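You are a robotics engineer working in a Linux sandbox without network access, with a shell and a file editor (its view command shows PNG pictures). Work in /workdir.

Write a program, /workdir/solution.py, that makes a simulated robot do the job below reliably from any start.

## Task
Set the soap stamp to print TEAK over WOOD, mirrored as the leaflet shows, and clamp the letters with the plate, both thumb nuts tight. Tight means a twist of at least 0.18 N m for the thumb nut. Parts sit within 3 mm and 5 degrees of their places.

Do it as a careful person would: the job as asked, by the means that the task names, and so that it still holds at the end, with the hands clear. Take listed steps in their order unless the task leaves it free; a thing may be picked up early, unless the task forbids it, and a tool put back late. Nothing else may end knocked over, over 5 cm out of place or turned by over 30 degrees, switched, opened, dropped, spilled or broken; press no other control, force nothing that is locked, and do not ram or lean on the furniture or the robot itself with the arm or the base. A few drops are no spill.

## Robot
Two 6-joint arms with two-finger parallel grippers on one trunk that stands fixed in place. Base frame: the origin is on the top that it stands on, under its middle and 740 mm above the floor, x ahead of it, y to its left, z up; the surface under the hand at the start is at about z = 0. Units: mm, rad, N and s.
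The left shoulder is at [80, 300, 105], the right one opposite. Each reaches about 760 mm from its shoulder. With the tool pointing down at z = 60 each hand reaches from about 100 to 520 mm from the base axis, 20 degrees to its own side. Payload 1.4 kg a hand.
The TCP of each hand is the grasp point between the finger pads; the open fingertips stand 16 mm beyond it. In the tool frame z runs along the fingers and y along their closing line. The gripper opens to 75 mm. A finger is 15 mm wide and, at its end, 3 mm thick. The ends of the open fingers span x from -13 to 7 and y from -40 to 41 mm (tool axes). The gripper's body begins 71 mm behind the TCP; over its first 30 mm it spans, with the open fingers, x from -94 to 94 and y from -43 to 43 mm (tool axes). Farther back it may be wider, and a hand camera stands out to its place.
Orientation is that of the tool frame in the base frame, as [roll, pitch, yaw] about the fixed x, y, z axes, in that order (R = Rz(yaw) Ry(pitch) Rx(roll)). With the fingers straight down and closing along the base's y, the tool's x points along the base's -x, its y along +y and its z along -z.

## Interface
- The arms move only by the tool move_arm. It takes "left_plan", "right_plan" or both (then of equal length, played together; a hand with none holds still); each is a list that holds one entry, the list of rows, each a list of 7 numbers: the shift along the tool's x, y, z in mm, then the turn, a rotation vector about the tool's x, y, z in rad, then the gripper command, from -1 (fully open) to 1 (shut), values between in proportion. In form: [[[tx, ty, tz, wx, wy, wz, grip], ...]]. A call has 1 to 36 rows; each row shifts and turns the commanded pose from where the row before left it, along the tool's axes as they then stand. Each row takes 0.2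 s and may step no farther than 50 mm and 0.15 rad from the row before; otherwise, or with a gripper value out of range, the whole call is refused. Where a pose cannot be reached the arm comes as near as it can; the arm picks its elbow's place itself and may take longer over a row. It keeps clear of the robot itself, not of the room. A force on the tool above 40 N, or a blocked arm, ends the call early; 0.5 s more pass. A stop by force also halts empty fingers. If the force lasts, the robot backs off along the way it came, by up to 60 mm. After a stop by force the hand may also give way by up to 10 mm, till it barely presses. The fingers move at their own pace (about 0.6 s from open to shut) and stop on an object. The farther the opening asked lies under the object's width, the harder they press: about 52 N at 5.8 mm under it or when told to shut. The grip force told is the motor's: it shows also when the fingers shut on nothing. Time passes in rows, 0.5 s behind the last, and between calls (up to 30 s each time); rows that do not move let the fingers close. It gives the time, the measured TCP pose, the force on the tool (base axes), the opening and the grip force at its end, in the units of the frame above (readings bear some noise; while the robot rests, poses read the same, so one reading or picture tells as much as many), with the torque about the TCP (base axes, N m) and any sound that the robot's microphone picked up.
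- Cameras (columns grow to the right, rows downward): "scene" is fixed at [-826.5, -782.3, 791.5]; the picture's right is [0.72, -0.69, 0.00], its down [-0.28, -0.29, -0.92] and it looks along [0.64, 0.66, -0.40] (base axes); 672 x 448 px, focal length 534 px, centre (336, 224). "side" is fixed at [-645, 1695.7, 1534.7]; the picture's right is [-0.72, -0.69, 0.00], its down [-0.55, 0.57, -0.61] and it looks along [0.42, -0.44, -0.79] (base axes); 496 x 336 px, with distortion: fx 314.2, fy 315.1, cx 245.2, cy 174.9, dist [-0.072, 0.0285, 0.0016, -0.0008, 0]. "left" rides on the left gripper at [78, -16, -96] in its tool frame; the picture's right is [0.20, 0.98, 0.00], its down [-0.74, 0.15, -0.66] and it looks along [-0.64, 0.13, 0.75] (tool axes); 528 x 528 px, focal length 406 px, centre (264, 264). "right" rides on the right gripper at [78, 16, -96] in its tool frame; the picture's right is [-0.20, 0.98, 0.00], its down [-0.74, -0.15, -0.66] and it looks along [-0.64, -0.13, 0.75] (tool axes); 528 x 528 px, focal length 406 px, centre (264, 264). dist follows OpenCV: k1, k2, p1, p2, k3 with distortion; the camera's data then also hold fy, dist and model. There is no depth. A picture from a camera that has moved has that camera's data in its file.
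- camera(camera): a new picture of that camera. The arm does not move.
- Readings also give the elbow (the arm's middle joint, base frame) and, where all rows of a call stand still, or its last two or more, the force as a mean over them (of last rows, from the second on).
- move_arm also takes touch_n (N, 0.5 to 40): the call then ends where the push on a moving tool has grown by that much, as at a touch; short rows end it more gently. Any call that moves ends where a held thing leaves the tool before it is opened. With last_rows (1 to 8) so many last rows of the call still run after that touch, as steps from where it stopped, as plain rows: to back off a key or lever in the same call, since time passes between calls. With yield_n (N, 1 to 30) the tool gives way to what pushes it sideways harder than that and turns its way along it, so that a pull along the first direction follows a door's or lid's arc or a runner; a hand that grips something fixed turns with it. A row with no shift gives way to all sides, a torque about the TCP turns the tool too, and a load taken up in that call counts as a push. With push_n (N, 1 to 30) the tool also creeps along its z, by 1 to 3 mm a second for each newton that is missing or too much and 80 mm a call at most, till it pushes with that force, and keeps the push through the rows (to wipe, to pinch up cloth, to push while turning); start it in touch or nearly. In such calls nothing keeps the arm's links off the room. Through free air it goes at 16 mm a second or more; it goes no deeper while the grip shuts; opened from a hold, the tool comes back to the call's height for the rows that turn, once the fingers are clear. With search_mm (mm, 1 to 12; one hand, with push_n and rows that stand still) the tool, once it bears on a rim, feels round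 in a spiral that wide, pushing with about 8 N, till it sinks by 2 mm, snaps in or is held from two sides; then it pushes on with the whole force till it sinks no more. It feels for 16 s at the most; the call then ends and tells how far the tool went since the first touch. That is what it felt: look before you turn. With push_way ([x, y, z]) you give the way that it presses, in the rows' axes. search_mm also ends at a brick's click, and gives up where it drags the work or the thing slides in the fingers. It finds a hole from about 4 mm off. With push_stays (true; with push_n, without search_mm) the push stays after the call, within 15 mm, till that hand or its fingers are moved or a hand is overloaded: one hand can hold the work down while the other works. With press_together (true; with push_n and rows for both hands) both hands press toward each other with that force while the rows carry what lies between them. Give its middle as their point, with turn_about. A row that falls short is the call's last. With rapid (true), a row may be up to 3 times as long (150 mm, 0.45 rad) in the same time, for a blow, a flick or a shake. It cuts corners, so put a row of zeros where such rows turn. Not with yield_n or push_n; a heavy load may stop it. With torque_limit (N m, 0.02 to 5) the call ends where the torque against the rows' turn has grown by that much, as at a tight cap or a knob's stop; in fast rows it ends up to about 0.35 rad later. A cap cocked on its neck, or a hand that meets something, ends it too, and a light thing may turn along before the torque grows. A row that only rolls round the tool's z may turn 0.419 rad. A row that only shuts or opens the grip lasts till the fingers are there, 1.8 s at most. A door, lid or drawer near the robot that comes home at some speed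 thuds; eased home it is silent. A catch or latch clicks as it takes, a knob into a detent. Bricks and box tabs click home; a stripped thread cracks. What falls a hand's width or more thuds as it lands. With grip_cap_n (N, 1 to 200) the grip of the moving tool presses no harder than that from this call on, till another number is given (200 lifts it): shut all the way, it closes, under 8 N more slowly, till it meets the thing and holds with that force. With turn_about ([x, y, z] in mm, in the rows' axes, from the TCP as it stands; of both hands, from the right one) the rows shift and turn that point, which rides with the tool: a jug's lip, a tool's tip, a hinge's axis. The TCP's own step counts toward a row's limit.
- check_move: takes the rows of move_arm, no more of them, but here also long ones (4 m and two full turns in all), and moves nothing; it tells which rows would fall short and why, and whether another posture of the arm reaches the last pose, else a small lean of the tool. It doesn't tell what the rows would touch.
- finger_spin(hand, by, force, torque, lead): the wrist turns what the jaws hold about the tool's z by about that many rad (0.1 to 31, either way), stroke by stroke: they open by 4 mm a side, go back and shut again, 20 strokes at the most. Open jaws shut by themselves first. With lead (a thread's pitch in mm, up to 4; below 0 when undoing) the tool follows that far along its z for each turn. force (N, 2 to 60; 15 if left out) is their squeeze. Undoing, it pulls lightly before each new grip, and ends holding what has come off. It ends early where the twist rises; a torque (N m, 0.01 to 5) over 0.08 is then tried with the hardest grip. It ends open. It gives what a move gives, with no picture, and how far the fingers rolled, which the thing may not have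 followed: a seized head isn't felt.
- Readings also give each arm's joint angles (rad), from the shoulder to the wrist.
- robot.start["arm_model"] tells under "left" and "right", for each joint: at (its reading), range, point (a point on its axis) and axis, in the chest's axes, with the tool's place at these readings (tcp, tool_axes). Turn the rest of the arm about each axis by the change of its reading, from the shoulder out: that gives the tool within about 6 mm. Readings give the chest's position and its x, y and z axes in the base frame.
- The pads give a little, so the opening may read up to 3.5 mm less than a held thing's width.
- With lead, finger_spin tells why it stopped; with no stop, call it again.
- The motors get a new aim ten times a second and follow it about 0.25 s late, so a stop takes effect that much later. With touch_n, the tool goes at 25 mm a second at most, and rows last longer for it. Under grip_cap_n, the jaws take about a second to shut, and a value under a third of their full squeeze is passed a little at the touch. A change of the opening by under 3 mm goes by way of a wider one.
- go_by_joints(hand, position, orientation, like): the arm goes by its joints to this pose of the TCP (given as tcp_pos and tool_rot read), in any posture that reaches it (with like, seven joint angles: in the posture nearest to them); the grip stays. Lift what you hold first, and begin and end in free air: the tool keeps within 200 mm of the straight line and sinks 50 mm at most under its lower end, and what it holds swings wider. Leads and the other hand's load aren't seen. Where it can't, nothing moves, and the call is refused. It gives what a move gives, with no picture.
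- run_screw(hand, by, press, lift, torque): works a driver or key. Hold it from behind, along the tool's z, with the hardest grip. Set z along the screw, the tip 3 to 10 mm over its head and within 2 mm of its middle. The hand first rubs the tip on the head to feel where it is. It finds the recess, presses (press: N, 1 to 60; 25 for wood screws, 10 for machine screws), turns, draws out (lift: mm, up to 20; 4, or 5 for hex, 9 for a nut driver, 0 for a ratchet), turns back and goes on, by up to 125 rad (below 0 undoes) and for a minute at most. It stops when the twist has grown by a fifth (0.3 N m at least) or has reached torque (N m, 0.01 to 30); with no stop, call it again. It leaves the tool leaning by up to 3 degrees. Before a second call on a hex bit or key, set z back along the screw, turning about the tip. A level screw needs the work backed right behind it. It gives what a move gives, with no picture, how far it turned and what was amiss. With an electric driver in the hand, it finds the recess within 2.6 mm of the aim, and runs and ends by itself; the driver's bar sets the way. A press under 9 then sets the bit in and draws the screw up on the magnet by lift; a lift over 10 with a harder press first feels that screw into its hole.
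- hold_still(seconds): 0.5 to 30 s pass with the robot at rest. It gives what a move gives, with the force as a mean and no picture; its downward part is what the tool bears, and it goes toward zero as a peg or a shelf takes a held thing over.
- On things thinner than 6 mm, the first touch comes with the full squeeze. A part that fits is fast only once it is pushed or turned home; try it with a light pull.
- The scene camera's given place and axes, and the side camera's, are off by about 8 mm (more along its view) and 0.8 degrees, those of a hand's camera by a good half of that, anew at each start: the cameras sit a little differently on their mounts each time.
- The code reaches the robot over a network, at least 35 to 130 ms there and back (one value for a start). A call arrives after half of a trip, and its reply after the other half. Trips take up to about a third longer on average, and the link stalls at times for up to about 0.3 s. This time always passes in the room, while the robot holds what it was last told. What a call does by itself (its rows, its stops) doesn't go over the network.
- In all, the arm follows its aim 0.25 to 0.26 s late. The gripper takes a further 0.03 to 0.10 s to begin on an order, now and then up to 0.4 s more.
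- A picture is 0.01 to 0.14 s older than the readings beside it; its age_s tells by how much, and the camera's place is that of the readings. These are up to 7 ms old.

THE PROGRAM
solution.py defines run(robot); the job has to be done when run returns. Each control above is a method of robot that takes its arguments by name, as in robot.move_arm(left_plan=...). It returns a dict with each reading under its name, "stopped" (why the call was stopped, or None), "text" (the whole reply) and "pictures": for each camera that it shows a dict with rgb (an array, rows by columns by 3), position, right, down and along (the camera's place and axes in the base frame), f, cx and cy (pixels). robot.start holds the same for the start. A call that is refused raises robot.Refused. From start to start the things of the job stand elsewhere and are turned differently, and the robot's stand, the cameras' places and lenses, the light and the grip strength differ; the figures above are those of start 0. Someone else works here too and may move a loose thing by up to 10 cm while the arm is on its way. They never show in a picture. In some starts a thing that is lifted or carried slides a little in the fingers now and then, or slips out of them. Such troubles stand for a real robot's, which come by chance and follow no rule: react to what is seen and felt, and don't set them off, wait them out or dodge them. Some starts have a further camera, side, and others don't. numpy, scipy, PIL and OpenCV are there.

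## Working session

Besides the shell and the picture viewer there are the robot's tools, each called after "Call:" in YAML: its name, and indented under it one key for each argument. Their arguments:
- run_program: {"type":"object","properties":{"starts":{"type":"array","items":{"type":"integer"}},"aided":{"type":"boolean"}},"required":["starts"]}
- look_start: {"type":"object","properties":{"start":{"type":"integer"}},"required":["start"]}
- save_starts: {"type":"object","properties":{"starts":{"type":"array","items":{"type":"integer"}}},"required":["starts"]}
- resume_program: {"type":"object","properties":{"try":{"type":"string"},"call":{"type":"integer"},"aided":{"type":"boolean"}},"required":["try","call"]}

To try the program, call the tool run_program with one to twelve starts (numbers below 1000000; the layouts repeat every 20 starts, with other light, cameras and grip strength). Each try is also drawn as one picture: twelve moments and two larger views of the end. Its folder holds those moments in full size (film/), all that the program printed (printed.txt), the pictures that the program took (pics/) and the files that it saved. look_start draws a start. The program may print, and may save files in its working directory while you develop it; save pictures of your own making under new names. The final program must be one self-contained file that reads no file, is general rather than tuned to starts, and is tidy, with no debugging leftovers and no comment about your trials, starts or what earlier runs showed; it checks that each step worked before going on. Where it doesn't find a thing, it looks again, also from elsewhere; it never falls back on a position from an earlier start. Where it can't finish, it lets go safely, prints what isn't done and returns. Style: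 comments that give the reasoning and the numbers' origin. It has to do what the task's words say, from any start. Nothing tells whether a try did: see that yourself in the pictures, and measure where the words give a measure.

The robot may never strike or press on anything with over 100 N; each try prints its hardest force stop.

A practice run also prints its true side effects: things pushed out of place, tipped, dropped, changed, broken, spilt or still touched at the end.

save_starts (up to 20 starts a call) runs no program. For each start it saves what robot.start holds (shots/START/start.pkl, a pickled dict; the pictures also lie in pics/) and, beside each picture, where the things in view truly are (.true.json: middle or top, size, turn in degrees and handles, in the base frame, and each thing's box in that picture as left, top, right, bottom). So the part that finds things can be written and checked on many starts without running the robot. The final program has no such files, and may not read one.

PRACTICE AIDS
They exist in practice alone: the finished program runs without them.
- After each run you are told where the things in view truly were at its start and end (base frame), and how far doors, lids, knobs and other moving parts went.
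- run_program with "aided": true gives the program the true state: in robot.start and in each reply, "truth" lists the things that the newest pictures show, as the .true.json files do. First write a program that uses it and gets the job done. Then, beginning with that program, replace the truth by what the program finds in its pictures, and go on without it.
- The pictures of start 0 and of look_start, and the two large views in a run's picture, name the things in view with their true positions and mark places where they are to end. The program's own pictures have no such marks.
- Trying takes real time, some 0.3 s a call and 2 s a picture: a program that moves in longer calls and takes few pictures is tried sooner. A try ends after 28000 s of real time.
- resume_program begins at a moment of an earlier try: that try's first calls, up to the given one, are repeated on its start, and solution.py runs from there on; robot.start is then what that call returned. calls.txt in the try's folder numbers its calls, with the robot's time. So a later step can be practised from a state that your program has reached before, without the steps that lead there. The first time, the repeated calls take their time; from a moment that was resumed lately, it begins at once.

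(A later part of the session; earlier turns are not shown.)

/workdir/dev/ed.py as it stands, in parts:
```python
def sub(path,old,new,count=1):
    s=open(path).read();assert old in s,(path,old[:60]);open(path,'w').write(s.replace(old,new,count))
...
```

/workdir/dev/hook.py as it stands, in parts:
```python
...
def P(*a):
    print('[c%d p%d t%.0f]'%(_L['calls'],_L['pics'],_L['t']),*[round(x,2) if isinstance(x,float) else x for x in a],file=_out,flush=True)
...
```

```bash
cd /workdir; cat src/g_arm.py src/h_plan.py
```

```text
# ----------------------------------------------------------------------------------------------
# An arm
# ----------------------------------------------------------------------------------------------

TRAVEL_HEIGHT = 72.0        # for the lowest point in the hand: the set letters reach up to 53 mm
SAFE_MARGIN = 0.035         # rad from a joint's limit; the commanded pose is known to about 0.01


class Setback(Exception):
    """A step went wrong, but can be begun anew."""


class Arm:
    """Poses are true ones, as well as the calibration knows them, unless they are called readings."""

    def __init__(self, robot, side, bench):
        self.robot, self.side, self.bench = robot, side, bench
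        self.errors = np.zeros(12)          # offsets of the joints, then a nudge of the tool
        self.hand, self.white = inverse(MOUNT[side]), np.ones(3)
        self.order = -1.0                   # the gripper's command
        self.held, self.grip = None, None   # the thing in the hand, and the tool's pose in its frame
        self.take_readings(robot.start)
        self.aim = self.reading             # the reading that the present command should give
        self.astray = False                 # whether the last move ended far from its aim
        self.open_shot = None               # any picture with the fingers open

    def take_readings(self, reply):
        position, angles = reply[self.side + "_tcp_pos"], reply[self.side + "_tool_rot"]
        self.reading = pose(position, Rotation.from_euler("xyz", angles).as_matrix())
        self.width = reply[self.side + "_width"]
        self.force, self.torque = np.array(reply[self.side + "_ft_force"]), np.array(reply[self.side + "_torque"])

    def tool_at(self, joints, errors=None):
        errors = self.errors if errors is None else errors
        return nudged(forward(self.side, joints + errors[:6]), errors[6:])

    def joints_for(self, tools):
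        return backward(self.side, tools @ inverse(nudged(np.eye(4), self.errors[6:]))) - self.errors[:6]

    @property
    def joints(self):
        return backward(self.side, self.reading)

    @property
    def tool(self):
        return self.tool_at(self.joints)

    @property
    def load(self):
        """The frame of the thing in the hand."""
        return self.tool @ inverse(self.grip)

    @property
    def dropped(self):
        return self.held is not None and self.width < 6

    def margin(self, tools):
        joints = self.joints_for(tools)
        return np.nan_to_num(np.minimum(joints - LOWEST, HIGHEST - joints).min(-1), nan=-1.0)

    def outline(self, opening=None):
        """The points of the hand and of what it holds, in the tool's frame."""
        points = hand_points(self.width if opening is None else opening)
        if self.held is None:
            return points
        load = apply(inverse(self.grip), np.vstack([self.held.shape.corners, self.held.shape.edges[::5, :3]]))
        return np.vstack([points, np.c_[load, np.zeros(len(load))]])

    # Pictures

    def shoot(self):
        shot = Shot(self.robot.camera(camera=self.side)["pictures"][self.side], self.side, self.width, self.white)
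        self.reading = shot.reading @ inverse(MOUNT[self.side])
        self.place_camera(shot)
        return shot

    def place_camera(self, shot):
        shot.hand = self.hand
        shot.joints = backward(self.side, shot.reading @ inverse(MOUNT[self.side]))
        shot.camera = self.tool_at(shot.joints) @ inverse(self.hand)

    # Moves

    def send(self, rows, pressing=False, **options):
        """Plays rows, 36 to a call. Returns the last reply; its "stopped" tells of an early end."""
        for start in range(0, len(rows), 36):
            part = [[float(value) for value in row] for row in rows[start:start + 36]]
            reply = self.robot.move_arm(**{self.side + "_plan": [part]}, **options)
            self.take_readings(reply)
            way = [self.aim]
            for row in part:
                way += [nudged(way[-1], np.array(row[:6]) * share) for share in np.linspace(0, 1, 9)[1:]]
            if reply["stopped"]:    # the command stays on the rows' line, as far as the tool got
                self.aim = min(way, key=lambda there: norm(difference(there, self.reading) * (1, 1, 1, 300, 300, 300)))
                break
            self.aim = way[-1]
        # The soft joints come to rest about 1 mm off at random, and more with a load. So the aim
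        # is drawn only part of the way to where they rest, unless the arm has found its own way.
        lag = difference(self.aim, self.reading)
        dbg("lag", self, lag, reply)  #DBG
        self.astray = norm(lag[:3]) > 14 or norm(lag[3:]) > 0.07
        self.aim = nudged(self.aim, lag * (1 if self.astray else 0 if pressing else 0.4))
        return reply

    def rows_through(self, readings, pace):
        """Rows from the commanded pose through these poses, slower at both ends. Pace is in mm a row."""
        poses = [self.aim, *readings]
        steps = [difference(a, b) for a, b in zip(poses, poses[1:])]
        lengths = np.r_[0, np.cumsum([max(norm(s[:3]), 300 * norm(s[3:]), 1e-6) for s in steps])]
        marks = [0.0]
        while marks[-1] < lengths[-1]:
            marks.append(marks[-1] + min(pace, 6 + 0.7 * marks[-1], 4 + 0.45 * (lengths[-1] - marks[-1])))
        rows, here = [], self.aim
        for mark in np.array(marks[1:]) * lengths[-1] / marks[-1]:
            i = min(np.searchsorted(lengths, mark, side="right"), len(steps)) - 1
            there = nudged(poses[i], steps[i] * (mark - lengths[i]) / (lengths[i + 1] - lengths[i]))
            rows.append([*difference(here, there), self.order])
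            here = there
        return rows

    def glide(self, *tools, pace=12.0, **options):
        """A short move in straight lines. Returns whether it ended at a touch."""
        if self.margin(np.array(tools)).min() < 0:
            raise Setback("that pose is out of reach")
        rows = self.rows_through([forward(self.side, self.joints_for(tool)) for tool in tools], pace)
        stopped = self.send(rows + [[0] * 6 + [self.order]], **options)["stopped"]
        if stopped and ("touch_n" not in options or self.dropped):
            raise Setback(stopped)
        return bool(stopped)

    def order_opening(self, opening):
        """The fingers go to that opening during the next move."""
        self.order = float(np.clip(1 - opening / (FULL_OPENING / 2), -1, 1))

    def set_opening(self, opening):
        self.order_opening(opening)
        self.send([[0] * 6 + [self.order]], pressing=True)

    def raised(self, joints, points, height=TRAVEL_HEIGHT):
        """Joint angles step by step up to that height: straight up, or else from the shoulder."""
        way = [joints]
        while len(way) < 40:
            tool = self.tool_at(way[-1])
            lacking = height - (apply(tool, points[:, :3])[:, 2] - points[:, 3]).min()
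            if lacking < 1:
                break
            higher = shifted(tool, min(lacking, 8) * Z)
            way.append(self.joints_for(higher) if self.margin(higher) > SAFE_MARGIN else way[-1] - (0, 0.015, 0, 0, 0, 0))
        return way

    def route(self, goal, opening=None):
        """Joint angles up, over and down to the goal that keep off all known things, or None."""
        points, room = self.outline(opening), self.bench.obstacles(self.held)
        # Within a few millimetres sideways there is no need to go up first.
        height = TRAVEL_HEIGHT if norm((goal - self.tool)[:2, 3]) > 45 or norm(difference(self.tool, goal)[3:]) > 0.3 else 0
        up, down = self.raised(self.joints, points, height), self.raised(self.joints_for(goal), points, height)[::-1]

        def room_at(joints):
            return room(np.c_[apply(self.tool_at(joints), points[:, :3]), points[:, 3]])

        def drawn_in(joints, radius):
            middle = backward(self.side, pose(BASE[self.side] + (radius, 0, 50), DOWN))
            return np.r_[joints[0], middle[1:5], joints[5]]

        if any(room_at(joints) < min(1.0, room_at(end) - 1) for way, end in ((up, up[0]), (down, down[-1])) for joints in way):
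            return None
        needed = min(10, room_at(up[-1]) - 1, room_at(down[0]) - 1)
        detours = [[]] + [[drawn_in(joints, radius) for joints in ends] for radius in (300, 230, 150)
                          for ends in ([down[0]], [up[-1]], [up[-1], down[0]])]
        for detour in detours:
            corners, over = [up[-1], *detour, down[0]], []
            for a, b in zip(corners, corners[1:]):
                over += [self.raised(joints, points)[-1]
                         for joints in np.linspace(a, b, 2 + int(np.abs(b - a).max() / 0.05))[1:]]
            if all(room_at(joints) > needed for joints in over):
                return up[1:] + over + down[1:]
        return None

    def travel(self, goal, opening=None):
        way = self.route(goal, opening) if self.margin(goal) > 0 else None
        if way is None:
            raise Setback("there is no free way")
        rows = self.rows_through([forward(self.side, joints) for joints in way], 42.0 if self.held is None else 30.0)
        reply = self.send(rows + [[0] * 6 + [self.order]] * 2)
        if reply["stopped"] or self.astray:
            raise Setback(reply["stopped"] or "the arm does not get there")

    def facing(self, azimuth, radius, height):
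        """Fingers down at a place round the arm's base; the azimuth counts towards the other arm."""
        swing = turn(HANDED[self.side] * azimuth * DEG * Z)
        return pose(BASE[self.side] * (1, 1, 0) + swing @ (radius, 0, height), swing @ DOWN)

    def park(self):
        """Out of the other arm's way, and clear of the work."""
        goal = self.facing(-15, 220, 150)
        if norm(self.tool[:3, 3] - goal[:3, 3]) > 40:
            self.travel(goal)
# ----------------------------------------------------------------------------------------------
# Choosing grips, places to change the grip, and points of view
# ----------------------------------------------------------------------------------------------

PAD = np.array([-1.5, 0.0, 11.0])       # middle of the part of the pads that grips, in the tool's frame
STRAIGHT = 18.0                         # mm that the hand comes straight along its fingers


class Grips:
    """The ways to hold a shape: poses of the tool in its frame, and how much each is disliked."""

    def __init__(self, yaws, pitches, asides, height, width, corners):
        self.width, self.opening = width, width + 13
        choices = np.array(list(itertools.product(yaws, pitches, asides)), float)
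        self.pitch = choices[:, 1] * DEG
        self.dislike = np.abs(choices[:, 1]) / 40 + np.abs(choices[:, 2]) / 10
        self.corners = corners
        self.poses = np.array([pose(turn(yaw * DEG * Z) @ (aside, 0, height), turn(yaw * DEG * Z) @ turn(pitch * DEG * Y) @ DOWN)
                               @ pose(-PAD) for yaw, pitch, aside in choices])
        self.setting_down = np.array([self.leaning(grip) for grip in self.poses])

    def leaning(self, grip):
        """The tool's pose, over a spot, that sets the part upright on it.

        Tilted by over 40 degrees the hand's body would meet the ground. So the part may be let go
        on an edge of its sole, leaning by up to 16 degrees; it would topple only at 25.
        """
        axis = np.cross(grip[:3, 2], -Z)
        lean = turn(unit(axis) * np.clip(np.arccos(np.clip(-grip[2, 2], -1, 1)) - 38 * DEG, 0, 16 * DEG))
        return pose(-(self.corners @ lean[2]).min() * Z, lean) @ grip


# The tips go 12 mm down a block, and 9 mm down a nut's wheel, across two of its flats.
GRIPS = {BLOCK: Grips(range(0, 360, 90), [0] + [sign * pitch for sign in (-1, 1) for pitch in (8, 16, 24, 34, 44, 50, 56, 70, 84, 96, 110)],
                      (0, -3, 3, -5.5, 5.5), BODY_TOP - 7, BODY, BLOCK.corners),
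         NUT: Grips(range(15, 360, 30), [0] + [sign * pitch for sign in (-1, 1) for pitch in (8, 16, 28, 40, 52)],
                    (0,), NUT_HEIGHT - 4, 2 * NUT_RADIUS * np.cos(15 * DEG), NUT.corners)}


def strain(arm, tools, ways):
    """Cost of coming near the joints' limits at these poses, or on the way in; infinite beyond them.

    Each of the ways makes the poses on the way from the poses at its end.
    """
    margin = np.min([arm.margin(tools)] + [arm.margin(way(tools)) for way in ways], axis=0)
    return np.where(margin > SAFE_MARGIN, 8 * np.maximum(0.2 - margin, 0), np.inf)


def drawn_back(tools):
    return tools @ pose(-STRAIGHT * Z)


def moved_by(offset):
    return lambda tools: pose(offset) @ tools


def crowding(room, points, tool, ways, needed=1.2):
    """Cost of the hand's coming near other things at this pose or on the way in."""
    least = np.inf
    for there in [tool] + [way(tool) for way in ways]:
        least = min(least, room(np.c_[apply(there, points[:, :3]), points[:, 3]]))
        if least < needed:
            return np.inf
    return 0.4 * max(0, 5 - least)


class Goal:
    """Where a part is to end: frames that are as good as one another, and the way in to them."""

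    def __init__(self, frames, ways, opening, steepest):
        self.frames, self.ways, self.opening, self.steepest = frames, ways, opening, steepest

    def costs(self, arm, room, grips):
        """For each of these grips, the cost of the best frame and which one that is."""
        points = hand_points(self.opening)
        tools = np.array(self.frames)[:, None] @ grips
        costs = strain(arm, tools, self.ways) + np.where(-grips[:, 2, 2] > np.cos(self.steepest), 0, np.inf)
        best = costs.argmin(0)
        costs = costs.min(0)
        for i in np.flatnonzero(np.isfinite(costs)):
            costs[i] += crowding(room, points, tools[best[i], i], self.ways)
        return costs, best


class Planner:
    """Plans one carry of a thing: to its goal, or to a spot from which that is nearer."""

    CHANGE = 3.0        # the cost of setting a thing down and taking it anew

    def __init__(self, arms, bench, thing, goal):
        self.arms, self.bench, self.thing, self.goal = arms, bench, thing, goal
        self.grips, self.room = GRIPS[thing.shape], bench.obstacles(thing)
        self.points = hand_points(self.grips.opening)
        self.finals = {arm: goal.costs(arm, self.room, self.grips.poses)[0] + self.grips.dislike for arm in arms}

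    def pick_costs(self, arm, frame):
        tools = frame @ self.grips.poses
        costs = strain(arm, tools, [drawn_back]) + 0.5 * (1 + tools[:, 2, 2]) + np.where(tools[:, 2, 2] < -0.5, 0, np.inf)
        for i in np.flatnonzero(np.isfinite(costs)):
            costs[i] += crowding(self.room, self.points, tools[i], [drawn_back])
        for side, bad in self.thing.bad_grips:
            alike = np.einsum("nij,ij->n", tools[:, :3, :3], bad[:3, :3]) > 2.9
            costs += 2.5 * alike * (side == arm.side and norm(bad[:3, 3] - frame[:3, 3]) < 50)
        return costs

    def choose_grip(self):
        """Returns the arm, its grip and whether that reaches the goal; None where no hand can take the thing."""
        picks = {arm: self.pick_costs(arm, self.thing.frame) for arm in self.arms}
        cost, arm, index = min(((picks[arm][i] + self.finals[arm][i], arm, i) for arm in self.arms
                                for i in [np.argmin(picks[arm] + self.finals[arm])]), key=lambda entry: entry[0])
        direct = True
        if cost > self.CHANGE:
            choices = [(arm, i, picks[arm][i] + self.grips.dislike[i]) for arm in self.arms
                       for i in self.varied(picks[arm] + self.grips.dislike)]
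            relay = self.choose_spot([(arm, self.grips.poses[i], cost) for arm, i, cost in choices])
            if relay is not None and relay[0] + self.CHANGE < cost:
                cost, (arm, index, _), direct = relay[0], choices[relay[1]], False
        return (arm, self.grips.poses[index], direct) if np.isfinite(cost) else None

    def varied(self, costs):
        """The grip of least cost for each turn of the tool."""
        groups = costs.reshape(-1, len(costs) // len(np.unique(self.grips.poses[:, :3, :3].round(3), axis=0)))
        return [row * groups.shape[1] + groups[row].argmin() for row in np.argsort(groups.min(1))[:40]
                if np.isfinite(groups[row].min())]

    def choose_spot(self, holds):
        """For holds of (arm, grip, cost so far): the best total cost, which hold, and the tool's pose."""
        spots = np.array([pose(spot, turn(yaw * DEG * Z)) for spot in self.bench.free_spots(self.thing)
                          for yaw in range(0, 360, 15 if self.thing.shape is BLOCK else 20)])
        onward = [(arm, i) for arm in self.arms for i in self.varied(self.finals[arm])[:6]]
        if not onward or not holds:
            return None
        after = np.array([strain(arm, spots @ self.grips.poses[i], [drawn_back]) + self.finals[arm][i] for arm, i in onward])
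        # Where the goal can't be reached from a spot, a spot near one from which it can is the next best.
        good = spots[np.isfinite(after.min(0)), :3, 3][::7]
        remote = np.linalg.norm(spots[:, None, :3, 3] - good, axis=-1).min(1, initial=900)
        rest = np.minimum(after.min(0), 3 * self.CHANGE + remote / 50)
        detour = np.linalg.norm(spots[:, :3, 3] - self.goal.frames[0][:3, 3], axis=1) / 400
        options = []
        for number, (arm, grip, cost) in enumerate(holds):
            ways = [(self.grips.leaning(grip), rest)] if grip[2, 2] < -0.5 else []
            if not self.thing.upright:      # it may also be laid down again as it lay, in a better place
                lying = pose(rotation=self.thing.frame[:3, :3])
                lying[2, 3] = -(self.thing.shape.corners @ lying[2, :3]).min()
                ways.append((lying @ grip, None))
            for over_spot, still in ways:
                tools = spots @ over_spot
                if still is None:
                    still = 8 * self.CHANGE + remote / 50 + self.standing_up(arm, spots @ lying)
                total = cost + strain(arm, tools, [drawn_back, moved_by(15 * Z)]) + still + detour
                options += [(total[i], number, i, tools[i], still is rest) for i in np.argsort(total)[:60] if np.isfinite(total[i])]
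        best = None
        for total, number, i, tool, upright in sorted(options, key=lambda option: option[0])[:400]:
            if best is not None and total > best[0]:
                break
            total += crowding(self.room, self.points, tool, [drawn_back, moved_by(15 * Z)])
            if upright and np.isfinite(total + after[:, i].min()):
                total += crowding(self.room, self.points, spots[i] @ self.grips.poses[onward[after[:, i].argmin()][1]], [drawn_back])
            if np.isfinite(total) and (best is None or total < best[0]):
                best = total, number, tool
        return best

    def standing_up(self, arm, frames):
        """Strain of the best slanting grip on a lying thing at each of these frames."""
        slanting = [grip for grip in self.grips.poses[np.isclose(np.abs(self.grips.pitch), 50 * DEG)][::3]
                    if (frames[0] @ grip)[2, 2] < -0.68]
        return np.min([strain(arm, frames @ grip, [drawn_back]) for grip in slanting] or [0 * frames[:, 0, 0]], axis=0)


# Poses of the tool that have the origin in view, a little under the fingertips in the picture.
VIEWS = {side: np.array([
    pose(rotation=turn(yaw * DEG * Z) @ turn(-tilt * DEG * Y) @ turn(lean * DEG * X) @ DOWN)
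    @ pose(-MOUNT[side][:3, 3] - distance * np.array([-np.sin(24 * DEG), 0, np.cos(24 * DEG)]))
    for yaw in range(0, 360, 15) for tilt in (-30, -15, 0, 15, 30, 45) for lean in (-20, 0, 20)
    for distance in (200, 235, 280, 340)]) for side in HANDED}


def choose_view(arms, bench, point, normal=Z, earlier=(), steepness=1.0, searching=False):
    """An arm and a pose for a look at a point: close, facing the normal, unlike the earlier poses.

    In a search it is rather the pose that shows most of what has not been searched.
    """
    options = []
    for arm in arms:
        tools = pose(point) @ VIEWS[arm.side]
        cameras = tools @ inverse(arm.hand)
        rays = cameras[:, :3, 3] - point
        costs = (strain(arm, tools, []) + 4 * steepness * (1 - unit(rays) @ normal)
                 + 0.25 * np.nan_to_num(np.abs(arm.joints_for(tools) - arm.joints).max(1))
                 + np.where(tools[:, 2, 3] > TRAVEL_HEIGHT + 18, 0, np.inf))
        costs += -3 * newly_seen(arm, bench, cameras) if searching else np.linalg.norm(rays, axis=1) / 100
        for other in earlier:
            costs += 3 * np.exp(2.5 * (np.einsum("nij,ij->n", tools[:, :3, :3], other[:3, :3]) - 3))
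        options += [(costs[i], arm, tools[i]) for i in np.argsort(costs)[:150] if np.isfinite(costs[i])]
    room, points = bench.obstacles(), hand_points(FULL_OPENING)
    for _, arm, tool in sorted(options, key=lambda option: option[0]):
        if (room(np.c_[apply(tool, points[:, :3]), points[:, 3]]) > 18
                and not bench.behind_leaflet((tool @ inverse(arm.hand))[:3, 3], point)[0]):
            return arm, tool
    return None, None


def newly_seen(arm, bench, cameras):
    """For each pose of the camera, how many unsearched cells it shows, as a share of the most."""
    seen = np.einsum("nci,nij->ncj", bench.cells[~bench.searched] - cameras[:, None, :3, 3], cameras[:, :3, :3])
    shot = arm.open_shot
    pixels = shot.project(np.eye(4), seen.reshape(-1, 3))
    shown = shot.look_up(shot.well_inside(shot.open_view()), pixels).reshape(seen.shape[:2])
    counts = (shown & (np.linalg.norm(seen, axis=2) < SEARCH_RANGE)).sum(1)
    return counts / max(counts.max(), 1)
```

```bash
cd /workdir; cat src/i_job.py src/j_steps.py
```

```text
# ----------------------------------------------------------------------------------------------
# Getting to know the bench, and taking and carrying things
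# ----------------------------------------------------------------------------------------------

class Failure(Exception):
    """The job can't be finished."""


class Worker:
    """Both arms with their cameras: what every step of the job has in common."""

    def __init__(self, robot):
        self.robot, self.bench = robot, Bench()
        self.arms = [Arm(robot, side, self.bench) for side in ("right", "left")]
        self.holder_views = []      # arm, joint readings and fit of each calibration picture

    def go(self, arm, tool):
        for other in self.arms:
            if other is not arm:
                other.park()
        arm.travel(tool)

    # Calibration

    def survey(self):
        """Looks round from near the arms' bases, as the tall leaflet may stand anywhere farther out."""
        shots = []
        for arm in self.arms:
            own = [arm.shoot()]
            for place in ((25, 240, 160), (50, 240, 160), (75, 240, 160), (65, 120, 140), (15, 120, 140),
                          (-25, 240, 160), (-5, 240, 160)):
                arm.travel(arm.facing(*place))
                own.append(arm.shoot())
            arm.hand, arm.open_shot = fit_fingers(own).frame, own[0]
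            for shot in own:
                arm.place_camera(shot)
            # The fingers are of a neutral dark grey.
            fingers = cv2.erode(own[0].finger_mask(), np.ones((9, 9), np.uint8)) > 0
            arm.white = np.median([shot.raw[fingers].mean(0) for shot in own], axis=0)
            for shot in own:
                shot.balance(arm.white)
            shots += [(arm, shot) for shot in own]
        score, holder = search_flat([shot for _, shot in shots], HOLDER, HOLDER_TOP, (350, 0), 350)[0]
        if score < 0.4:
            raise Failure("the holder is not to be seen")
        # The stamp faces the one who sets it.
        self.bench.set_holder(holder if holder[:2, 1] @ holder[:2, 3] > 0 else holder @ pose(rotation=turn(np.pi * Z)))
        for arm in self.arms[::-1]:
            shots += [(arm, shot) for shot in self.view_holder(arm)]
        plate = Thing(PLATE, self.bench.holder @ pose((0, RESTS_Y, RESTS_TOP - HOLDER_TOP)))
        self.bench.things.append(plate)
        self.bench.search_anew()
        for arm, shot in shots:
            arm.place_camera(shot)
            self.bench.take_in(shot, shot.open_view())
        dbg("survey", self)  #DBG

    def view_holder(self, arm):
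        """Calibrates an arm on pictures of the holder from five unlike poses."""
        shots, poses, good = [], [], 0
        while good < 5 and len(poses) < 9:
            _, tool = choose_view([arm], self.bench, self.bench.holder[:3, 3], earlier=poses, steepness=0.3)
            if tool is None:
                break
            poses.append(tool)
            self.go(arm, tool)
            shot = arm.shoot()
            shots.append(shot)
            guess = self.bench.holder
            if good < 2:
                guess = search_flat([shot], HOLDER, HOLDER_TOP, guess[:2, 3], 60)[0][1]
                guess = guess @ pose(rotation=turn(np.pi * Z * (guess[:3, 1] @ self.bench.holder[:3, 1] < 0)))
            fit = fit_shape(shot, HOLDER, shot.seen_from_here(guess), weights(10, 10, 15, 0.06, 0.06, 0.07), 25, restarts=12)
            dbg("fit", "calib", shot, HOLDER, fit)  #DBG
            if fit.share > 0.75 and fit.matched > 80:
                good += 1
                self.holder_views.append((arm, shot.joints, fit))
                self.calibrate()
        if good < 2:
            raise Failure(f"the {arm.side} hand's camera does not make out the holder")
        return shots

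    def calibrate(self):
        """Finds the joints' offsets and the holder's place that agree best with all its pictures."""
        spreads = np.tile(np.r_[[0.04] * 6, [1.5] * 3, [0.005] * 3], 2)
        # Beside the fit's own error there is the play of the joints: 0.5 mm and 0.003 rad.
        play = np.diag(np.square([0.5] * 3 + [0.003] * 3))
        roots = [np.linalg.cholesky(np.linalg.inv(np.linalg.inv(fit.information + 1e-6 * np.eye(6)) + play)).T
                 for _, _, fit in self.holder_views]

        def misses(values):
            holder = lying_flat(*values[24:26], HOLDER_TOP, values[26])
            errors = dict(zip(self.arms, values[:24].reshape(2, 12)))
            return np.concatenate([values[:24] / spreads] + [
                root @ difference(fit.frame, arm.hand @ inverse(arm.tool_at(joints, errors[arm])) @ holder)
                for root, (arm, joints, fit) in zip(roots, self.holder_views)])

        start = np.r_[self.arms[0].errors, self.arms[1].errors, self.bench.holder[:2, 3], yaw_of(self.bench.holder)]
        values = least_squares(misses, start, loss="soft_l1", f_scale=2, x_scale=np.r_[spreads, 10, 10, 0.04], max_nfev=25).x
        for arm, errors in zip(self.arms, values[:24].reshape(2, 12)):
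            arm.errors = errors
        self.bench.set_holder(lying_flat(*values[24:26], HOLDER_TOP, values[26]))
        dbg("calib", self, misses(values))  #DBG

    # Looking

    def look(self, arm, target=None):
        """Takes a picture and brings the bench up to date. Returns whether it shows the target."""
        shot = arm.shoot()
        return self.bench.take_in(shot, self.view_past_load(arm, shot), target)

    @staticmethod
    def view_past_load(arm, shot):
        if arm.held is None:
            return shot.open_view()
        return shot.open_view([(shot.hand @ inverse(arm.grip), arm.held.shape)], 13)

    def face(self, point, earlier, **wishes):
        """Brings an open hand's camera before a point, and returns that arm, if any gets there.

        The pose is unlike the earlier ones, and is added to them.
        """
        for _ in range(3):
            arm, tool = choose_view(self.arms, self.bench, point, earlier=earlier[-4:], **wishes)
            if arm is None:
                break
            earlier.append(tool)
            try:
                self.go(arm, tool)
            except Setback:
                continue
            if arm.width < FULL_OPENING - 5:
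                arm.set_opening(FULL_OPENING)
            return arm
        earlier.append(np.eye(4))
        return None

    def look_at(self, thing):
        arm = self.face(thing.middle, thing.looks, normal=unit(thing.frame[:3, 2] + 0.3 * Z))
        return arm is not None and self.look(arm, thing)

    def search_further(self):
        """Looks at the nearest part of the bench that has not been searched. Returns whether there is any."""
        bench = self.bench
        cells = np.flatnonzero(~bench.searched)
        if len(cells):
            point = bench.cells[cells[np.linalg.norm(bench.cells[cells] - bench.last_loss, axis=1).argmin()]]
            arm = self.face(point, [], steepness=0.3, searching=True)
            if arm is not None:
                self.look(arm)
            # A part is at least as large as a cell, and the next search covers what this one skips.
            bench.searched |= np.linalg.norm(bench.cells - point, axis=1) < (35 if arm else 70)
        return len(cells) > 0

    def seek(self, shape, letter=None):
        """A loose thing of that shape and letter. Reads doubtful letters, then searches the bench."""
        for _ in range(2):
            while True:
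                things = self.bench.loose(shape)
                fitting = [thing for thing in things if thing.known and thing.letter == letter]
                if fitting:
                    return max(fitting, key=lambda thing: (-len(thing.bad_grips), thing.upright, thing.worth))
                doubtful = [thing for thing in things if not thing.known]
                unread = [thing for thing in doubtful if len(thing.looks) < 3]
                # A block that lies with its letter turned away is stood up to be read.
                lying = [thing for thing in doubtful if not thing.upright and thing.worth > 0.002]
                if unread:
                    self.look_at(max(unread, key=lambda t: (t.letter == letter, -len(t.looks), t.worth)))
                elif lying:
                    return lying[0]
                elif not self.search_further():
                    break
            self.bench.search_anew()
        raise Failure(f"no {letter or 'thumb nut'} is to be found")

    # Taking and setting down

    def take(self, thing, arm, grip, letter=None):
        """Closes in on a thing, looking anew at each stage since it may be moved meanwhile, and lifts it."""
        opening = GRIPS[thing.shape].opening
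        planned = thing.frame
        self.go(arm, arm.tool_at(arm.raised(arm.joints_for(drawn_back(planned @ grip)), hand_points(opening), 85)[-1]))
        for stage in range(4):
            if not self.look(arm, thing):
                thing.worth = 0.0
                if thing in self.bench.things:
                    thing.bad_grips.append((arm.side, planned @ grip))
                    if not self.look_at(thing) and len(thing.bad_grips) > 2 and thing in self.bench.things:
                        self.bench.things.remove(thing)
                raise Setback("it is not where it was")
            change = difference(planned, thing.frame)
            dbg("take", thing, change)  #DBG
            if norm(change[:3]) > 25 or norm(change[3:]) > 0.3 or thing.known and thing.letter != letter:
                raise Setback("it lies otherwise than it seemed to")
            ready = drawn_back(thing.frame @ grip)
            if stage and norm(difference(arm.tool, ready)[:3]) < 5:
                break
            arm.order_opening(opening)
            arm.travel(ready, opening)
        goal = thing.frame @ grip
        if not np.isfinite(crowding(self.bench.obstacles(thing), hand_points(opening), goal, [], 0)):
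            raise Setback("there is no room for the fingers")
        arm.glide(goal @ pose(-12 * Z), goal, pace=5, touch_n=8)
        miss = difference(arm.tool, goal)
        if norm(miss[:3]) < 4:
            arm.set_opening(0)
        dbg("grip", arm, miss)  #DBG
        # The pads give: the opening may read up to 3.5 mm less than the width.
        if not -4.5 < arm.width - GRIPS[thing.shape].width < 2:
            thing.bad_grips.append((arm.side, goal))
            self.let_go(arm, opening + 4)
            raise Setback("the fingers did not close on it")
        arm.held, arm.grip = thing, inverse(thing.frame) @ arm.tool
        self.bench.things.remove(thing)
        lifted = shifted(arm.tool, 12 * Z)
        arm.glide(lifted if arm.margin(lifted) > 0.01 else drawn_back(arm.tool))
        self.check_hold(arm, arm.shoot())

    def check_hold(self, arm, shot):
        """Measures how the thing lies in the fingers, since it may slide there or slip out."""
        shape = arm.held.shape
        guess = shot.hand @ inverse(arm.grip)
        view = shot.cover([(shot.seen_from_here(thing.frame), shape) for thing in self.bench.all(shape)], 7) == 0
        # The pads fix it along their closing line and against turning about any other line.
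        to_tool = np.kron(np.eye(2), arm.grip[:3, :3].T)
        for loose, reach in ((1, 8), (5, 35)):
            trust = to_tool.T @ weights(1.5 * loose, 1.0, 1.0 * loose, 0.02, 0.03 * loose, 0.02) @ to_tool
            fit = fit_shape(shot, shape, guess, trust, reach, view, restarts=3 * loose)
            dbg("fit", "hold", shot, shape, fit, guess)  #DBG
            if fit.share > 0.4 and not arm.dropped:
                arm.grip = inverse(fit.frame) @ shot.hand
                return
        raise Setback("the thing is not seen in the fingers")

    def let_go(self, arm, opening):
        """Opens the fingers where they are and draws them back."""
        if arm.held is not None:
            arm.held.frame, arm.held.worth = arm.load, 0.002
            self.bench.things.append(arm.held)
            arm.held = None
        arm.set_opening(opening)
        back = drawn_back(arm.tool)
        arm.glide(back if arm.margin(back) > 0 else shifted(arm.tool, 10 * Z))

    def set_down(self, arm, goal):
        """Sets what the hand holds on a free spot, chosen with the next grip in mind."""
        thing = arm.held
        for _ in range(4):
            planner = Planner(self.arms, self.bench, thing, goal)
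            choice = planner.choose_spot([(arm, arm.grip, 0.0)])
            if choice is None:
                break
            tool = choice[2]
            self.go(arm, shifted(tool, 15 * Z))
            shot = arm.shoot()
            grip = arm.grip
            self.check_hold(arm, shot)
            self.bench.take_in(shot, self.view_past_load(arm, shot))
            free = crowding(self.bench.obstacles(), arm.outline(planner.grips.opening), shifted(tool, 8 * Z), [], 0)
            if norm(difference(grip, arm.grip)[3:]) < 0.1 and np.isfinite(free):
                arm.glide(shifted(tool, 8 * Z), shifted(tool, -12 * Z), pace=2.5, touch_n=4)
                dbg("down", arm, tool)  #DBG
                self.let_go(arm, planner.grips.opening + 4)
                if thing.frame[2, 2] > 0.9:     # from an edge of its sole it drops upright
                    thing.frame = lying_flat(*thing.frame[:2, 3], self.bench.ground_at(thing.middle), yaw_of(thing.frame))
                thing.looks, thing.bad_grips = [], []
                return
        raise Failure("there is no free spot to set a part down")

    def fetch(self, shape, goal, letter=None):
        """Returns an arm that holds such a thing in a grip that can bring it to the goal."""
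        for _ in range(5):
            thing = self.seek(shape, letter)
            plan = Planner(self.arms, self.bench, thing, goal).choose_grip()
            dbg("plan", thing, plan)  #DBG
            if plan is None:
                self.look_at(thing)
                raise Setback("no hand can take it")
            arm, grip, direct = plan
            self.take(thing, arm, grip, letter)
            if direct and thing.known:
                return arm
            self.set_down(arm, goal)
        raise Setback("it does not come to lie well in the hand")

    def persist(self, step, goal, *arguments):
        """Tries a step till it works. After a setback the hands are emptied, so that it can begin anew."""
        for _ in range(8):
            try:
                for arm in self.arms:
                    self.empty(arm, goal)
                return step(goal, *arguments)
            except Setback as setback:
                trouble = setback
                dbg("note", "SETBACK", setback)  #DBG
        raise Failure(trouble)

    def empty(self, arm, goal):
        if arm.dropped:
            arm.held = None
            self.bench.search_anew(arm.tool[:3, 3])
        if arm.held is not None:
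            self.set_down(arm, goal)


# ----------------------------------------------------------------------------------------------
# The steps of the leaflet
# ----------------------------------------------------------------------------------------------

class Pocket:
    """A letter's place in the holder. All its frames are given in the holder's frame.

    The arms come to rest up to 1.5 mm off, but a pocket leaves 0.4 mm on each side of a foot. So
    a block goes in leaning: its lowest corner is put well inside the pocket, and slid into the
    pocket's corner. It leans away from the letters that are set, and by no more than lets the
    foot go all the way down.
    """

    LEAN, INSIDE = 6 * DEG, 2.2

    def __init__(self, letter, x, y):
        self.letter, self.seat = letter, pose((x, y, -POCKET_DEPTH))
        self.outwards = np.array([-1, np.sign(y), 0])
        self.corner = np.array([x, y, 0]) + self.outwards * np.r_[POCKET_SIZE, 0] / 2
        self.foot_corner = self.outwards * (BODY, FOOT, 0) / 2
        self.halves = [0, np.pi] if letter == "O" else [0]

    def leaning(self, inside, height, lean=LEAN):
        """A block's frame with its lowest corner so far inside the pocket's corner, at that height."""
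        return (pose(self.corner - inside * self.outwards + height * Z, turn(lean * np.cross(Z, self.outwards)))
                @ pose(-self.foot_corner))


class Job(Worker):

    def see_holder(self, arm, shot, guess=None):
        """The holder's frame as this picture has it, with the arm's present error in it."""
        covering = [(shot.seen_from_here(thing.frame), thing.shape) for thing in self.bench.things]
        covering += [(shot.hand @ inverse(arm.grip), arm.held.shape)] if arm.held else []
        guess = shot.seen_from_here(self.bench.holder if guess is None else guess)
        fit = fit_shape(shot, HOLDER, guess, weights(2, 2, 2, 0.012, 0.012, 0.012), 14, shot.open_view(covering), restarts=6)
        dbg("fit", "holder", shot, HOLDER, fit, guess)  #DBG
        if fit.share < 0.6 or fit.matched < 30:
            raise Setback("the holder is not made out")
        return shot.camera @ fit.frame

    def letter_goal(self, pocket):
        holder = self.bench.holder
        # The block comes down beside its pocket, on the side where no letter stands yet.
        ways = [moved_by(holder[:3, :3] @ (pocket.outwards * -pocket.INSIDE + 4 * Z)), moved_by(15 * Z - 5 * holder[:3, 0])]
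        return Goal([spun(holder @ pocket.leaning(0, -5), half) for half in pocket.halves], ways, BODY + 7, 26 * DEG)

    def set_letter(self, goal, pocket):
        arm = self.fetch(BLOCK, goal, pocket.letter)
        choice = arm.margin(np.array(goal.frames) @ arm.grip).argmax()
        self.go(arm, goal.ways[-1](goal.frames[choice] @ arm.grip))
        shot = arm.shoot()
        self.check_hold(arm, shot)
        holder = self.see_holder(arm, shot)

        def tool(*place):
            return spun(holder @ pocket.leaning(*place), pocket.halves[choice]) @ arm.grip

        def corner():
            return apply(inverse(holder) @ spun(arm.load, pocket.halves[choice]), pocket.foot_corner)

        def tell(what):  #DBG
            dbg("note", "   ", what, (corner() - pocket.corner) * (-pocket.outwards + Z), "f", holder[:3, :3].T @ arm.force)  #DBG

        for _ in range(5):
            arm.glide(tool(pocket.INSIDE, 5), pace=5)
            tell("over")  #DBG
            arm.glide(tool(pocket.INSIDE, -11), pace=2, touch_n=3)
            tell("touch")  #DBG
            touch = corner()[2]
            arm.glide(tool(pocket.INSIDE, touch - 1.5), tool(-3, touch - 3), pace=1.5, pressing=True)
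            tell("slid")  #DBG
            arm.glide(tool(-1, touch - 7, pocket.LEAN / 2), pace=1.5, pressing=True)
            tell("down")  #DBG
            sunk = touch - corner()[2]
            shot = arm.shoot()
            holder = self.see_holder(arm, shot, holder)
            self.check_hold(arm, shot)
            tell("seen")  #DBG
            if sunk > 3 or corner()[2] < -5:
                break
            arm.glide(shifted(arm.tool, 6 * Z), pressing=True)
        else:
            raise Setback("it does not go into its pocket")
        thing = arm.held
        self.let_go(arm, goal.opening)
        thing.frame, thing.in_place = self.bench.holder @ pocket.seat, True


def run(robot):
    job = Job(robot)
    job.survey()
    for slot in SLOTS:
        pocket = Pocket(*slot)
        job.persist(job.set_letter, job.letter_goal(pocket), pocket)
    for arm in job.arms:
        arm.park()
```

```bash
cd /workdir; cat dev/hook.py dev/lib.py dev/k1.py build.sh; cat dev/ov.py; ls runs/009_start1 | head -50; cat t.py
```

```text
# ---- development hook (never in the final program) ----
import pickle,time,sys,traceback,os
np.set_printoptions(precision=2,suppress=True,linewidth=200)
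_L=dict(calls=0,pics=0,t=0,truth={},n=0,t0=time.time());_out=None;MAXPICS=260
def P(*a):
    print('[c%d p%d t%.0f]'%(_L['calls'],_L['pics'],_L['t']),*[round(x,2) if isinstance(x,float) else x for x in a],file=_out,flush=True)
class Spy:
    def __init__(s,r): s.r=r;s.start=r.start;s.Refused=r.Refused;s.see(r.start)
    def see(s,o):
        _L['t']=o.get('time',_L['t'])
        if o.get('truth'):
            names={t['name'] for t in o['truth']}
            for t in o['truth']:
                k=[k for k,v in _L['truth'].items() if v['name']==t['name'] and (t['name'] not in('thumb nut','letter o block') or norm(np.subtract(v['centre'],t['centre']))<20)]
                _L['truth'][k[0] if k else len(_L['truth'])]=t
    def __getattr__(s,n):
        def f(**k):
            if _L['pics']>MAXPICS: raise SystemExit('budget')
            o=getattr(s.r,n)(**k);_L['calls']+=1;_L['pics']+=len(o.get('pictures') or {});s.see(o)
            extra=[l for l in o['text'].split('\n') if not l.startswith(('time:','left_','right_','chest')) and l.strip() and 'joints allow' not in l]
            extra=[l for l in extra if 'changed by as much' not in l];st=o.get('stopped');st=None if st and 'changed by as much' in st else st
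            if n!='camera' and (st or extra): P(n,'stop:',st,'|',' / '.join(extra)[:420])
            return o
        return f
def _near(thing):
    key='block' if thing.shape is BLOCK else 'nut' if thing.shape is NUT else 'plate'
    c=[t for t in _L['truth'].values() if key in t['name']]
    if not c: return ''
    t=min(c,key=lambda t:norm(thing.middle-t['centre']));return f"| true {t['name'][6:9]} d={np.round(thing.middle-t['centre'],1)} yaw {t['yaw']} tilt {t['tilt']}"
def _th(t): return f"{t.shape.colour} {t.letter} {t.lead:.2f} w{t.worth*1e3:.1f} {t.middle.round()} yaw {yaw_of(t.frame)/DEG:.0f} tilt {np.arccos(np.clip(t.frame[2,2],-1,1))/DEG:.0f} {_near(t)}"
def _draw(tag,shot,shape,frame,text):
    k=2;im=cv2.resize(np.clip(shot.rgb[:,:,::-1],0,255).astype('u1'),None,fx=k,fy=k,interpolation=cv2.INTER_CUBIC)
    m=match_edges(shot,shape,frame,shot.blank()==0,2,True)
    if m is not None:
        u=shot.project(frame,m[0]);res=((m[1]-u)*m[2]).sum(1)
        for p,e in zip(u,res): cv2.circle(im,tuple(np.round(((p+.5)*k-.5)*16).astype(int)),18,(0,255,0) if abs(e)<.9 else (0,0,255),-1,cv2.LINE_AA,4)
    im=im[::-1,::-1].copy();cv2.putText(im,f"p{_L['pics']} {tag} {text}",(4,30),0,1,(0,255,255),2)
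    _L['n']+=1;cv2.imwrite(f"o{_L['pics']:03d}_{tag}.jpg",im,[cv2.IMWRITE_JPEG_QUALITY,80])
def dbg(what,*a):
    if what=='note': P(*a)
    elif what=='fit':
        tag,shot,shape,fit=a[:4];d=difference(a[4],fit.frame) if len(a)>4 else np.zeros(6)
        P('  fit',tag,'%.2f'%fit.share,fit.matched,d[:3],d[3:]/DEG);_draw(tag,shot,shape,fit.frame,'%.2f'%fit.share)
    elif what=='calib':
        j,m=a
        if len(j.holder_views)%5==0: P('calib rms %.2f'%np.sqrt((m**2).mean()),j.bench.holder[:2,3],yaw_of(j.bench.holder)/DEG,*[np.r_[x.errors[:6]/DEG,x.errors[6:9]].round(1) for x in j.arms])
    elif what=='survey':
        for t in a[0].bench.things: P(' ',_th(t))
    elif what=='plan':
        t,p=a;P('PLAN',_th(t))
        if p: T=t.frame@p[1];P('    ',p[0].side,'direct' if p[2] else 'relay','grip',p[1][:3,3].round(1),'z',p[1][:3,2].round(2),'joints',(p[0].joints_for(T)/DEG).round(),'cpu %.0f'%time.process_time())
    elif what=='take': P('  take',a[0].letter,'%.2f w%.1f'%(a[0].lead,a[0].worth*1e3),a[1][:3],a[1][3:]/DEG,_near(a[0]))
    elif what=='lag':
        arm,lag,r=a;_LAG.append((_L['calls'],arm.side,arm.aim.copy(),lag,bool(r['stopped']),arm.held is not None,arm.force.copy()))
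        if norm(lag[:3])>6: P('  LAG',arm.side,arm.aim[:3,:3]@lag[:3],lag[3:]/DEG,arm.force)
    elif what=='grip': P('  grip w',a[0].width,'miss',a[1][:3],a[1][3:]/DEG,'f',a[0].force)
    elif what=='down': P('  down at',a[1][:3,3].round(),'dz',a[0].tool[2,3]-a[1][2,3],'f',a[0].force)
_run=run;_LAG=[];_META=[]
_shoot=Arm.shoot
def _sh(s):
    o=_shoot(s);_META.append(dict(call=_L['calls'],pic=_L['pics'],side=s.side,opening=o.opening,camera=o.camera,hand=s.hand,white=s.white,holder=s.bench.holder,grip=s.grip if s.held else None,held=s.held and s.held.shape.colour,
        things=[(t.shape.colour,t.frame,t.letter,t.in_place) for t in s.bench.things],truth=list(_L['truth'].values())));return o
Arm.shoot=_sh
def run(robot):
    global _out
    _out=open('log.txt','w')
    try: _run(Spy(robot))
    except BaseException: P(traceback.format_exc());print(traceback.format_exc().strip().split(chr(10))[-1][:150])
    pickle.dump((_LAG,_META),open('meta.pkl','wb'))
    P('END real %.0f cpu %.0f'%(time.time()-_L['t0'],time.process_time()))
import glob,pickle,time,sys
for _f in sorted(glob.glob('/workdir/src/[a-z]_*.py')): exec(compile(open(_f).read(),_f,'exec'))
np.set_printoptions(precision=2,suppress=True,linewidth=170)
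def big(shot,k=2): return cv2.resize(np.clip(shot.rgb[:,:,::-1],0,255).astype('u1'),None,fx=k,fy=k,interpolation=cv2.INTER_CUBIC)
def overlay(im,shot,shape,frame,k=2,view=None,r=14):
    m=match_edges(shot,shape,frame,shot.open_view() if view is None else view,2,True)
    if m is None: return im
    u=shot.project(frame,m[0]);res=((m[1]-u)*m[2]).sum(1)
    for p,e in zip(u,res): cv2.circle(im,tuple(np.round(((p+.5)*k-.5)*16).astype(int)),r,(0,255,0) if abs(e)<.9 else (0,0,255),-1,cv2.LINE_AA,4)
    return im
def cropat(im,u,h,k): return cv2.getRectSubPix(im,(h*k,h*k),(float((u[0]+.5)*k),float((u[1]+.5)*k)))[::-1,::-1].copy()
def mont(ims,cols,path='/workdir/pics/m.png'):
    h,w=ims[0].shape[:2];M=np.zeros((-(-len(ims)//cols)*h,cols*w,3),'u1')
    for k,i in enumerate(ims): M[k//cols*h:k//cols*h+h,k%cols*w:k%cols*w+w]=i if i.ndim==3 else i[...,None]
    cv2.imwrite(path,M)
def label(im,t): cv2.putText(im,t,(2,12),0,.4,(0,255,255),1);return im
import json
from PIL import Image
def load_run(run):
    LAG,META=pickle.load(open(f'/workdir/runs/{run}/meta.pkl','rb'))
    for m in META: m['run']=run
    return META
def load_shot(m,final=None):
    f=f"/workdir/runs/{m['run']}/pics/{m['call']:03d}_{m['side']}.png";c=json.load(open(f[:-3]+'json'));c['rgb']=np.array(Image.open(f).convert('RGB'))
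    k=final or m
    s=Shot(c,m['side'],m['opening'],k['white']);s.hand=k['hand'];s.camera=m['camera'];s.joints=backward(s.side,s.reading@inverse(MOUNT[s.side]));return s
exec(open('/workdir/dev/lib.py').read())
run=sys.argv[1];M=load_run(run);fin={s:[m for m in M if m['side']==s][-1] for s in HANDED};out=[]
TH=[t for m in M[:30] for t in m['truth'] if t['name']=='type holder'][0];H=lying_flat(*TH['centre'][:2],HOLDER_TOP,TH['yaw']*DEG)
def ground(p):
    q=apply(inverse(H),p);return 9. if abs(q[0])<425 and abs(q[1]+30)<150 else 0.
for m in M[:90]:
    if m['held']: continue
    s=load_shot(m,fin[m['side']])
    if m['pic']<=16: s.camera=forward(s.side,s.joints)@inverse(s.hand)
    view=s.open_view()
    if 16<m['pic']<=26:
        g=search_flat([s],HOLDER,HOLDER_TOP,H[:2,3],60)[0][1];g=spun(g,np.pi*(g[:3,1]@H[:3,1]<0))
        r=fit_shape(s,HOLDER,s.seen_from_here(g),weights(10,10,15,.06,.06,.07),25,restarts=12)
        if r.share>.75: out.append(dict(kind='H',pic=m['pic'],side=s.side,q=s.joints,hand=s.hand,frame=r.frame,info=r.information,true=H))
    for g in find_parts(s,BLOCK,view,ground):
        T=[t for t in m['truth'] if 'block' in t['name']]
        if not T: continue
        t=min(T,key=lambda t:norm(g.middle-t['centre']))
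        if norm(g.middle-t['centre'])<30 and t['tilt']<2 and t['centre'][2] in(26,17) and g.share>.7 and g.in_view>.8 and g.frame[2,2]>.95:
            out.append(dict(kind='B',pic=m['pic'],side=s.side,q=s.joints,hand=s.hand,frame=s.seen_from_here(g.frame),true=np.array(t['centre'])+(0,0,-1),share=g.share,name=t['name']))
pickle.dump(out,open(f'dev/land_{run}.pkl','wb'));print(run,len(out))
#!/bin/bash
# ./build.sh dev|final
cd /workdir
if [ "$1" = final ]; then cat src/[a-z]_*.py | grep -v '#DBG' > solution.py; else cat src/[a-z]_*.py dev/hook.py $2 > solution.py; fi
python3 -c "
import time;t=time.time()
import solution;print('built',round(time.time()-t,1),'s')"
import sys,glob,cv2,numpy as np
# ov.py run  n[:tag] ... [crop=x0,y0,x1,y1] [w=400] [cols=4]
run=sys.argv[1];o=dict(a.split('=') for a in sys.argv[2:] if '=' in a);ims=[]
x0,y0,x1,y1=map(int,o.get('crop','0,0,1056,1056').split(','));w=int(o.get('w',400));cols=int(o.get('cols',4))
for a in sys.argv[2:]:
    if '=' in a: continue
    n,_,tag=a.partition(':');fs=sorted(glob.glob(f'/workdir/runs/{run}/o{int(n):03d}_{tag or "*"}.jpg'))
    for f in fs or [None]:
        if f: im=cv2.imread(f)
        else:
            P=sorted(glob.glob(f'/workdir/runs/{run}/pics/*.png'),key=lambda p:int(p.split('/')[-1].split('_')[0]));P=[p for p in P if not p.split('/')[-1].startswith('000')]
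            im=cv2.resize(cv2.imread(P[int(n)-1]),(1056,1056),interpolation=cv2.INTER_CUBIC)[::-1,::-1]
        im=np.clip(255*(im/255.)**float(o.get('g',1)),0,255).astype('u1')
        im=cv2.resize(im[y0:y1,x0:x1],(w,w*(y1-y0)//(x1-x0)),interpolation=cv2.INTER_AREA);cv2.putText(im,f.split('/')[-1][:-4] if f else n,(2,14),0,.5,(0,255,255),1);ims.append(im)
h=ims[0].shape[0];cols=min(cols,len(ims));M=np.zeros((-(-len(ims)//cols)*h,cols*w,3),'u1')
for k,i in enumerate(ims): M[k//cols*h:k//cols*h+h,k%cols*w:k%cols*w+w]=i
cv2.imwrite('/workdir/pics/m.png',M)
calls.txt
film
film.png
log.txt
meta.pkl
o017_calib.jpg
o018_calib.jpg
o019_calib.jpg
o020_calib.jpg
o021_calib.jpg
o022_calib.jpg
o023_calib.jpg
o024_calib.jpg
o025_calib.jpg
o026_calib.jpg
o031_hold.jpg
o032_hold.jpg
o037_hold.jpg
o038_hold.jpg
o038_holder.jpg
o039_hold.jpg
o039_holder.jpg
o044_hold.jpg
o045_hold.jpg
o045_holder.jpg
o046_hold.jpg
o046_holder.jpg
o051_hold.jpg
o052_hold.jpg
o052_holder.jpg
o053_hold.jpg
o053_holder.jpg
o059_hold.jpg
o060_hold.jpg
o060_holder.jpg
o061_hold.jpg
o061_holder.jpg
o062_hold.jpg
o062_holder.jpg
o067_hold.jpg
o068_hold.jpg
o068_holder.jpg
o069_hold.jpg
o069_holder.jpg
o070_hold.jpg
o070_holder.jpg
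o075_hold.jpg
o076_hold.jpg
o076_holder.jpg
o077_hold.jpg
import json,glob,pickle
for s in range(20):
    th={}
    L=[]
    for f in glob.glob(f'shots/{s}/pics/*.true.json'):
        for t in json.load(open(f))['things']:
            th[(t['name'],tuple(t['centre']))]=t
    print('---',s, [f.split('_')[1] for f in glob.glob(f'shots/{s}/pics/*.png')])
    for k,t in sorted(th.items()):
        print('  ',t['name'],t['centre'],t['size'],t['yaw'],t['tilt'],{k:v for k,v in t.items() if k not in('name','centre','size','yaw','tilt','box','foot_top_z')} or '')
```

```bash
cd /workdir; python3 - <<'E'
import sys;sys.path.insert(0,'dev')
from ed import *
sub('dev/lib.py','''    f=f"/workdir/runs/{m['run']}/pics/{m['call']:03d}_{m['side']}.png";c=''','''    P=sorted([p for p in glob.glob(f"/workdir/runs/{m['run']}/pics/*.png") if not p.split('/')[-1].startswith('000')],key=lambda p:int(p.split('/')[-1].split('_')[0]))
    f=P[m['pic']-1];c=''')
E
(python3 dev/k1.py 009_start1; python3 dev/k1.py 009_start4; python3 dev/k1.py 009_start5) & (python3 dev/k1.py 009_start6; python3 dev/k1.py 009_start7); wait; head -c 1500 runs/009_start1/calls.txt; cat dev/ed.py
```

```text
009_start1 97
009_start6 100
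009_start7 101
009_start4 117
009_start5 99
1 0.1 s camera
2 2.9 s move_arm
3 2.9 s camera
4 5.5 s move_arm
5 5.5 s camera
6 8.1 s move_arm
7 8.2 s camera
8 10.7 s move_arm
9 10.8 s camera
10 13.9 s move_arm
11 14.0 s camera
12 17.0 s move_arm
13 17.0 s camera
14 19.4 s move_arm
15 19.4 s camera
16 19.5 s camera
17 22.3 s move_arm
18 22.5 s camera
19 25.0 s move_arm
20 25.1 s camera
21 27.7 s move_arm
22 27.7 s camera
23 30.3 s move_arm
24 30.3 s camera
25 33.5 s move_arm
26 33.5 s camera
27 36.5 s move_arm
28 36.5 s camera
29 38.9 s move_arm
30 38.9 s camera
31 41.1 s move_arm
32 44.3 s move_arm
33 44.3 s camera
34 48.6 s move_arm
35 48.7 s camera
36 53.0 s move_arm
37 53.0 s camera
38 61.0 s move_arm
39 62.1 s move_arm
40 62.2 s camera
41 66.1 s move_arm
42 66.1 s camera
43 69.7 s move_arm
44 73.6 s move_arm
45 73.7 s camera
46 77.9 s move_arm
47 78.0 s camera
48 82.7 s move_arm
49 82.7 s camera
50 85.9 s move_arm
51 85.9 s camera
52 90.5 s move_arm
53 90.5 s camera
54 103.5 s move_arm
55 103.6 s camera
56 105.6 s move_arm
57 105.6 s camera
58 107.4 s move_arm
59 107.5 s camera
60 109.3 s move_arm
61 109.3 s camera
62 111.1 s move_arm
63 113.9 s move_arm
64 114.8 s move_arm
65 116.0 s move_arm
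66 116.0 s camera
67 124.3 s move_arm
68 125.2 s move_arm
69 125.2 s camera
70 128.0 s move_arm
71 128.9 s move_arm
72 130.3 s move_arm
73 134.2 s move_arm
74 138.1 s move_arm
75 138.2 s camera
76 140.6 s move_arm
77 140.6 s camera
78 142.2 s move_arm
79 142.2 s camera
80 144.1 s move_arm
81 144.1 s camera
82 145.8 s move_arm
8def sub(path,old,new,count=1):
    s=open(path).read();assert old in s,(path,old[:60]);open(path,'w').write(s.replace(old,new,count))
def between(path,a,b,new):
    s=open(path).read();i=s.index(a);j=s.index(b,i) if b else len(s);open(path,'w').write(s[:i]+new+s[j:])
```

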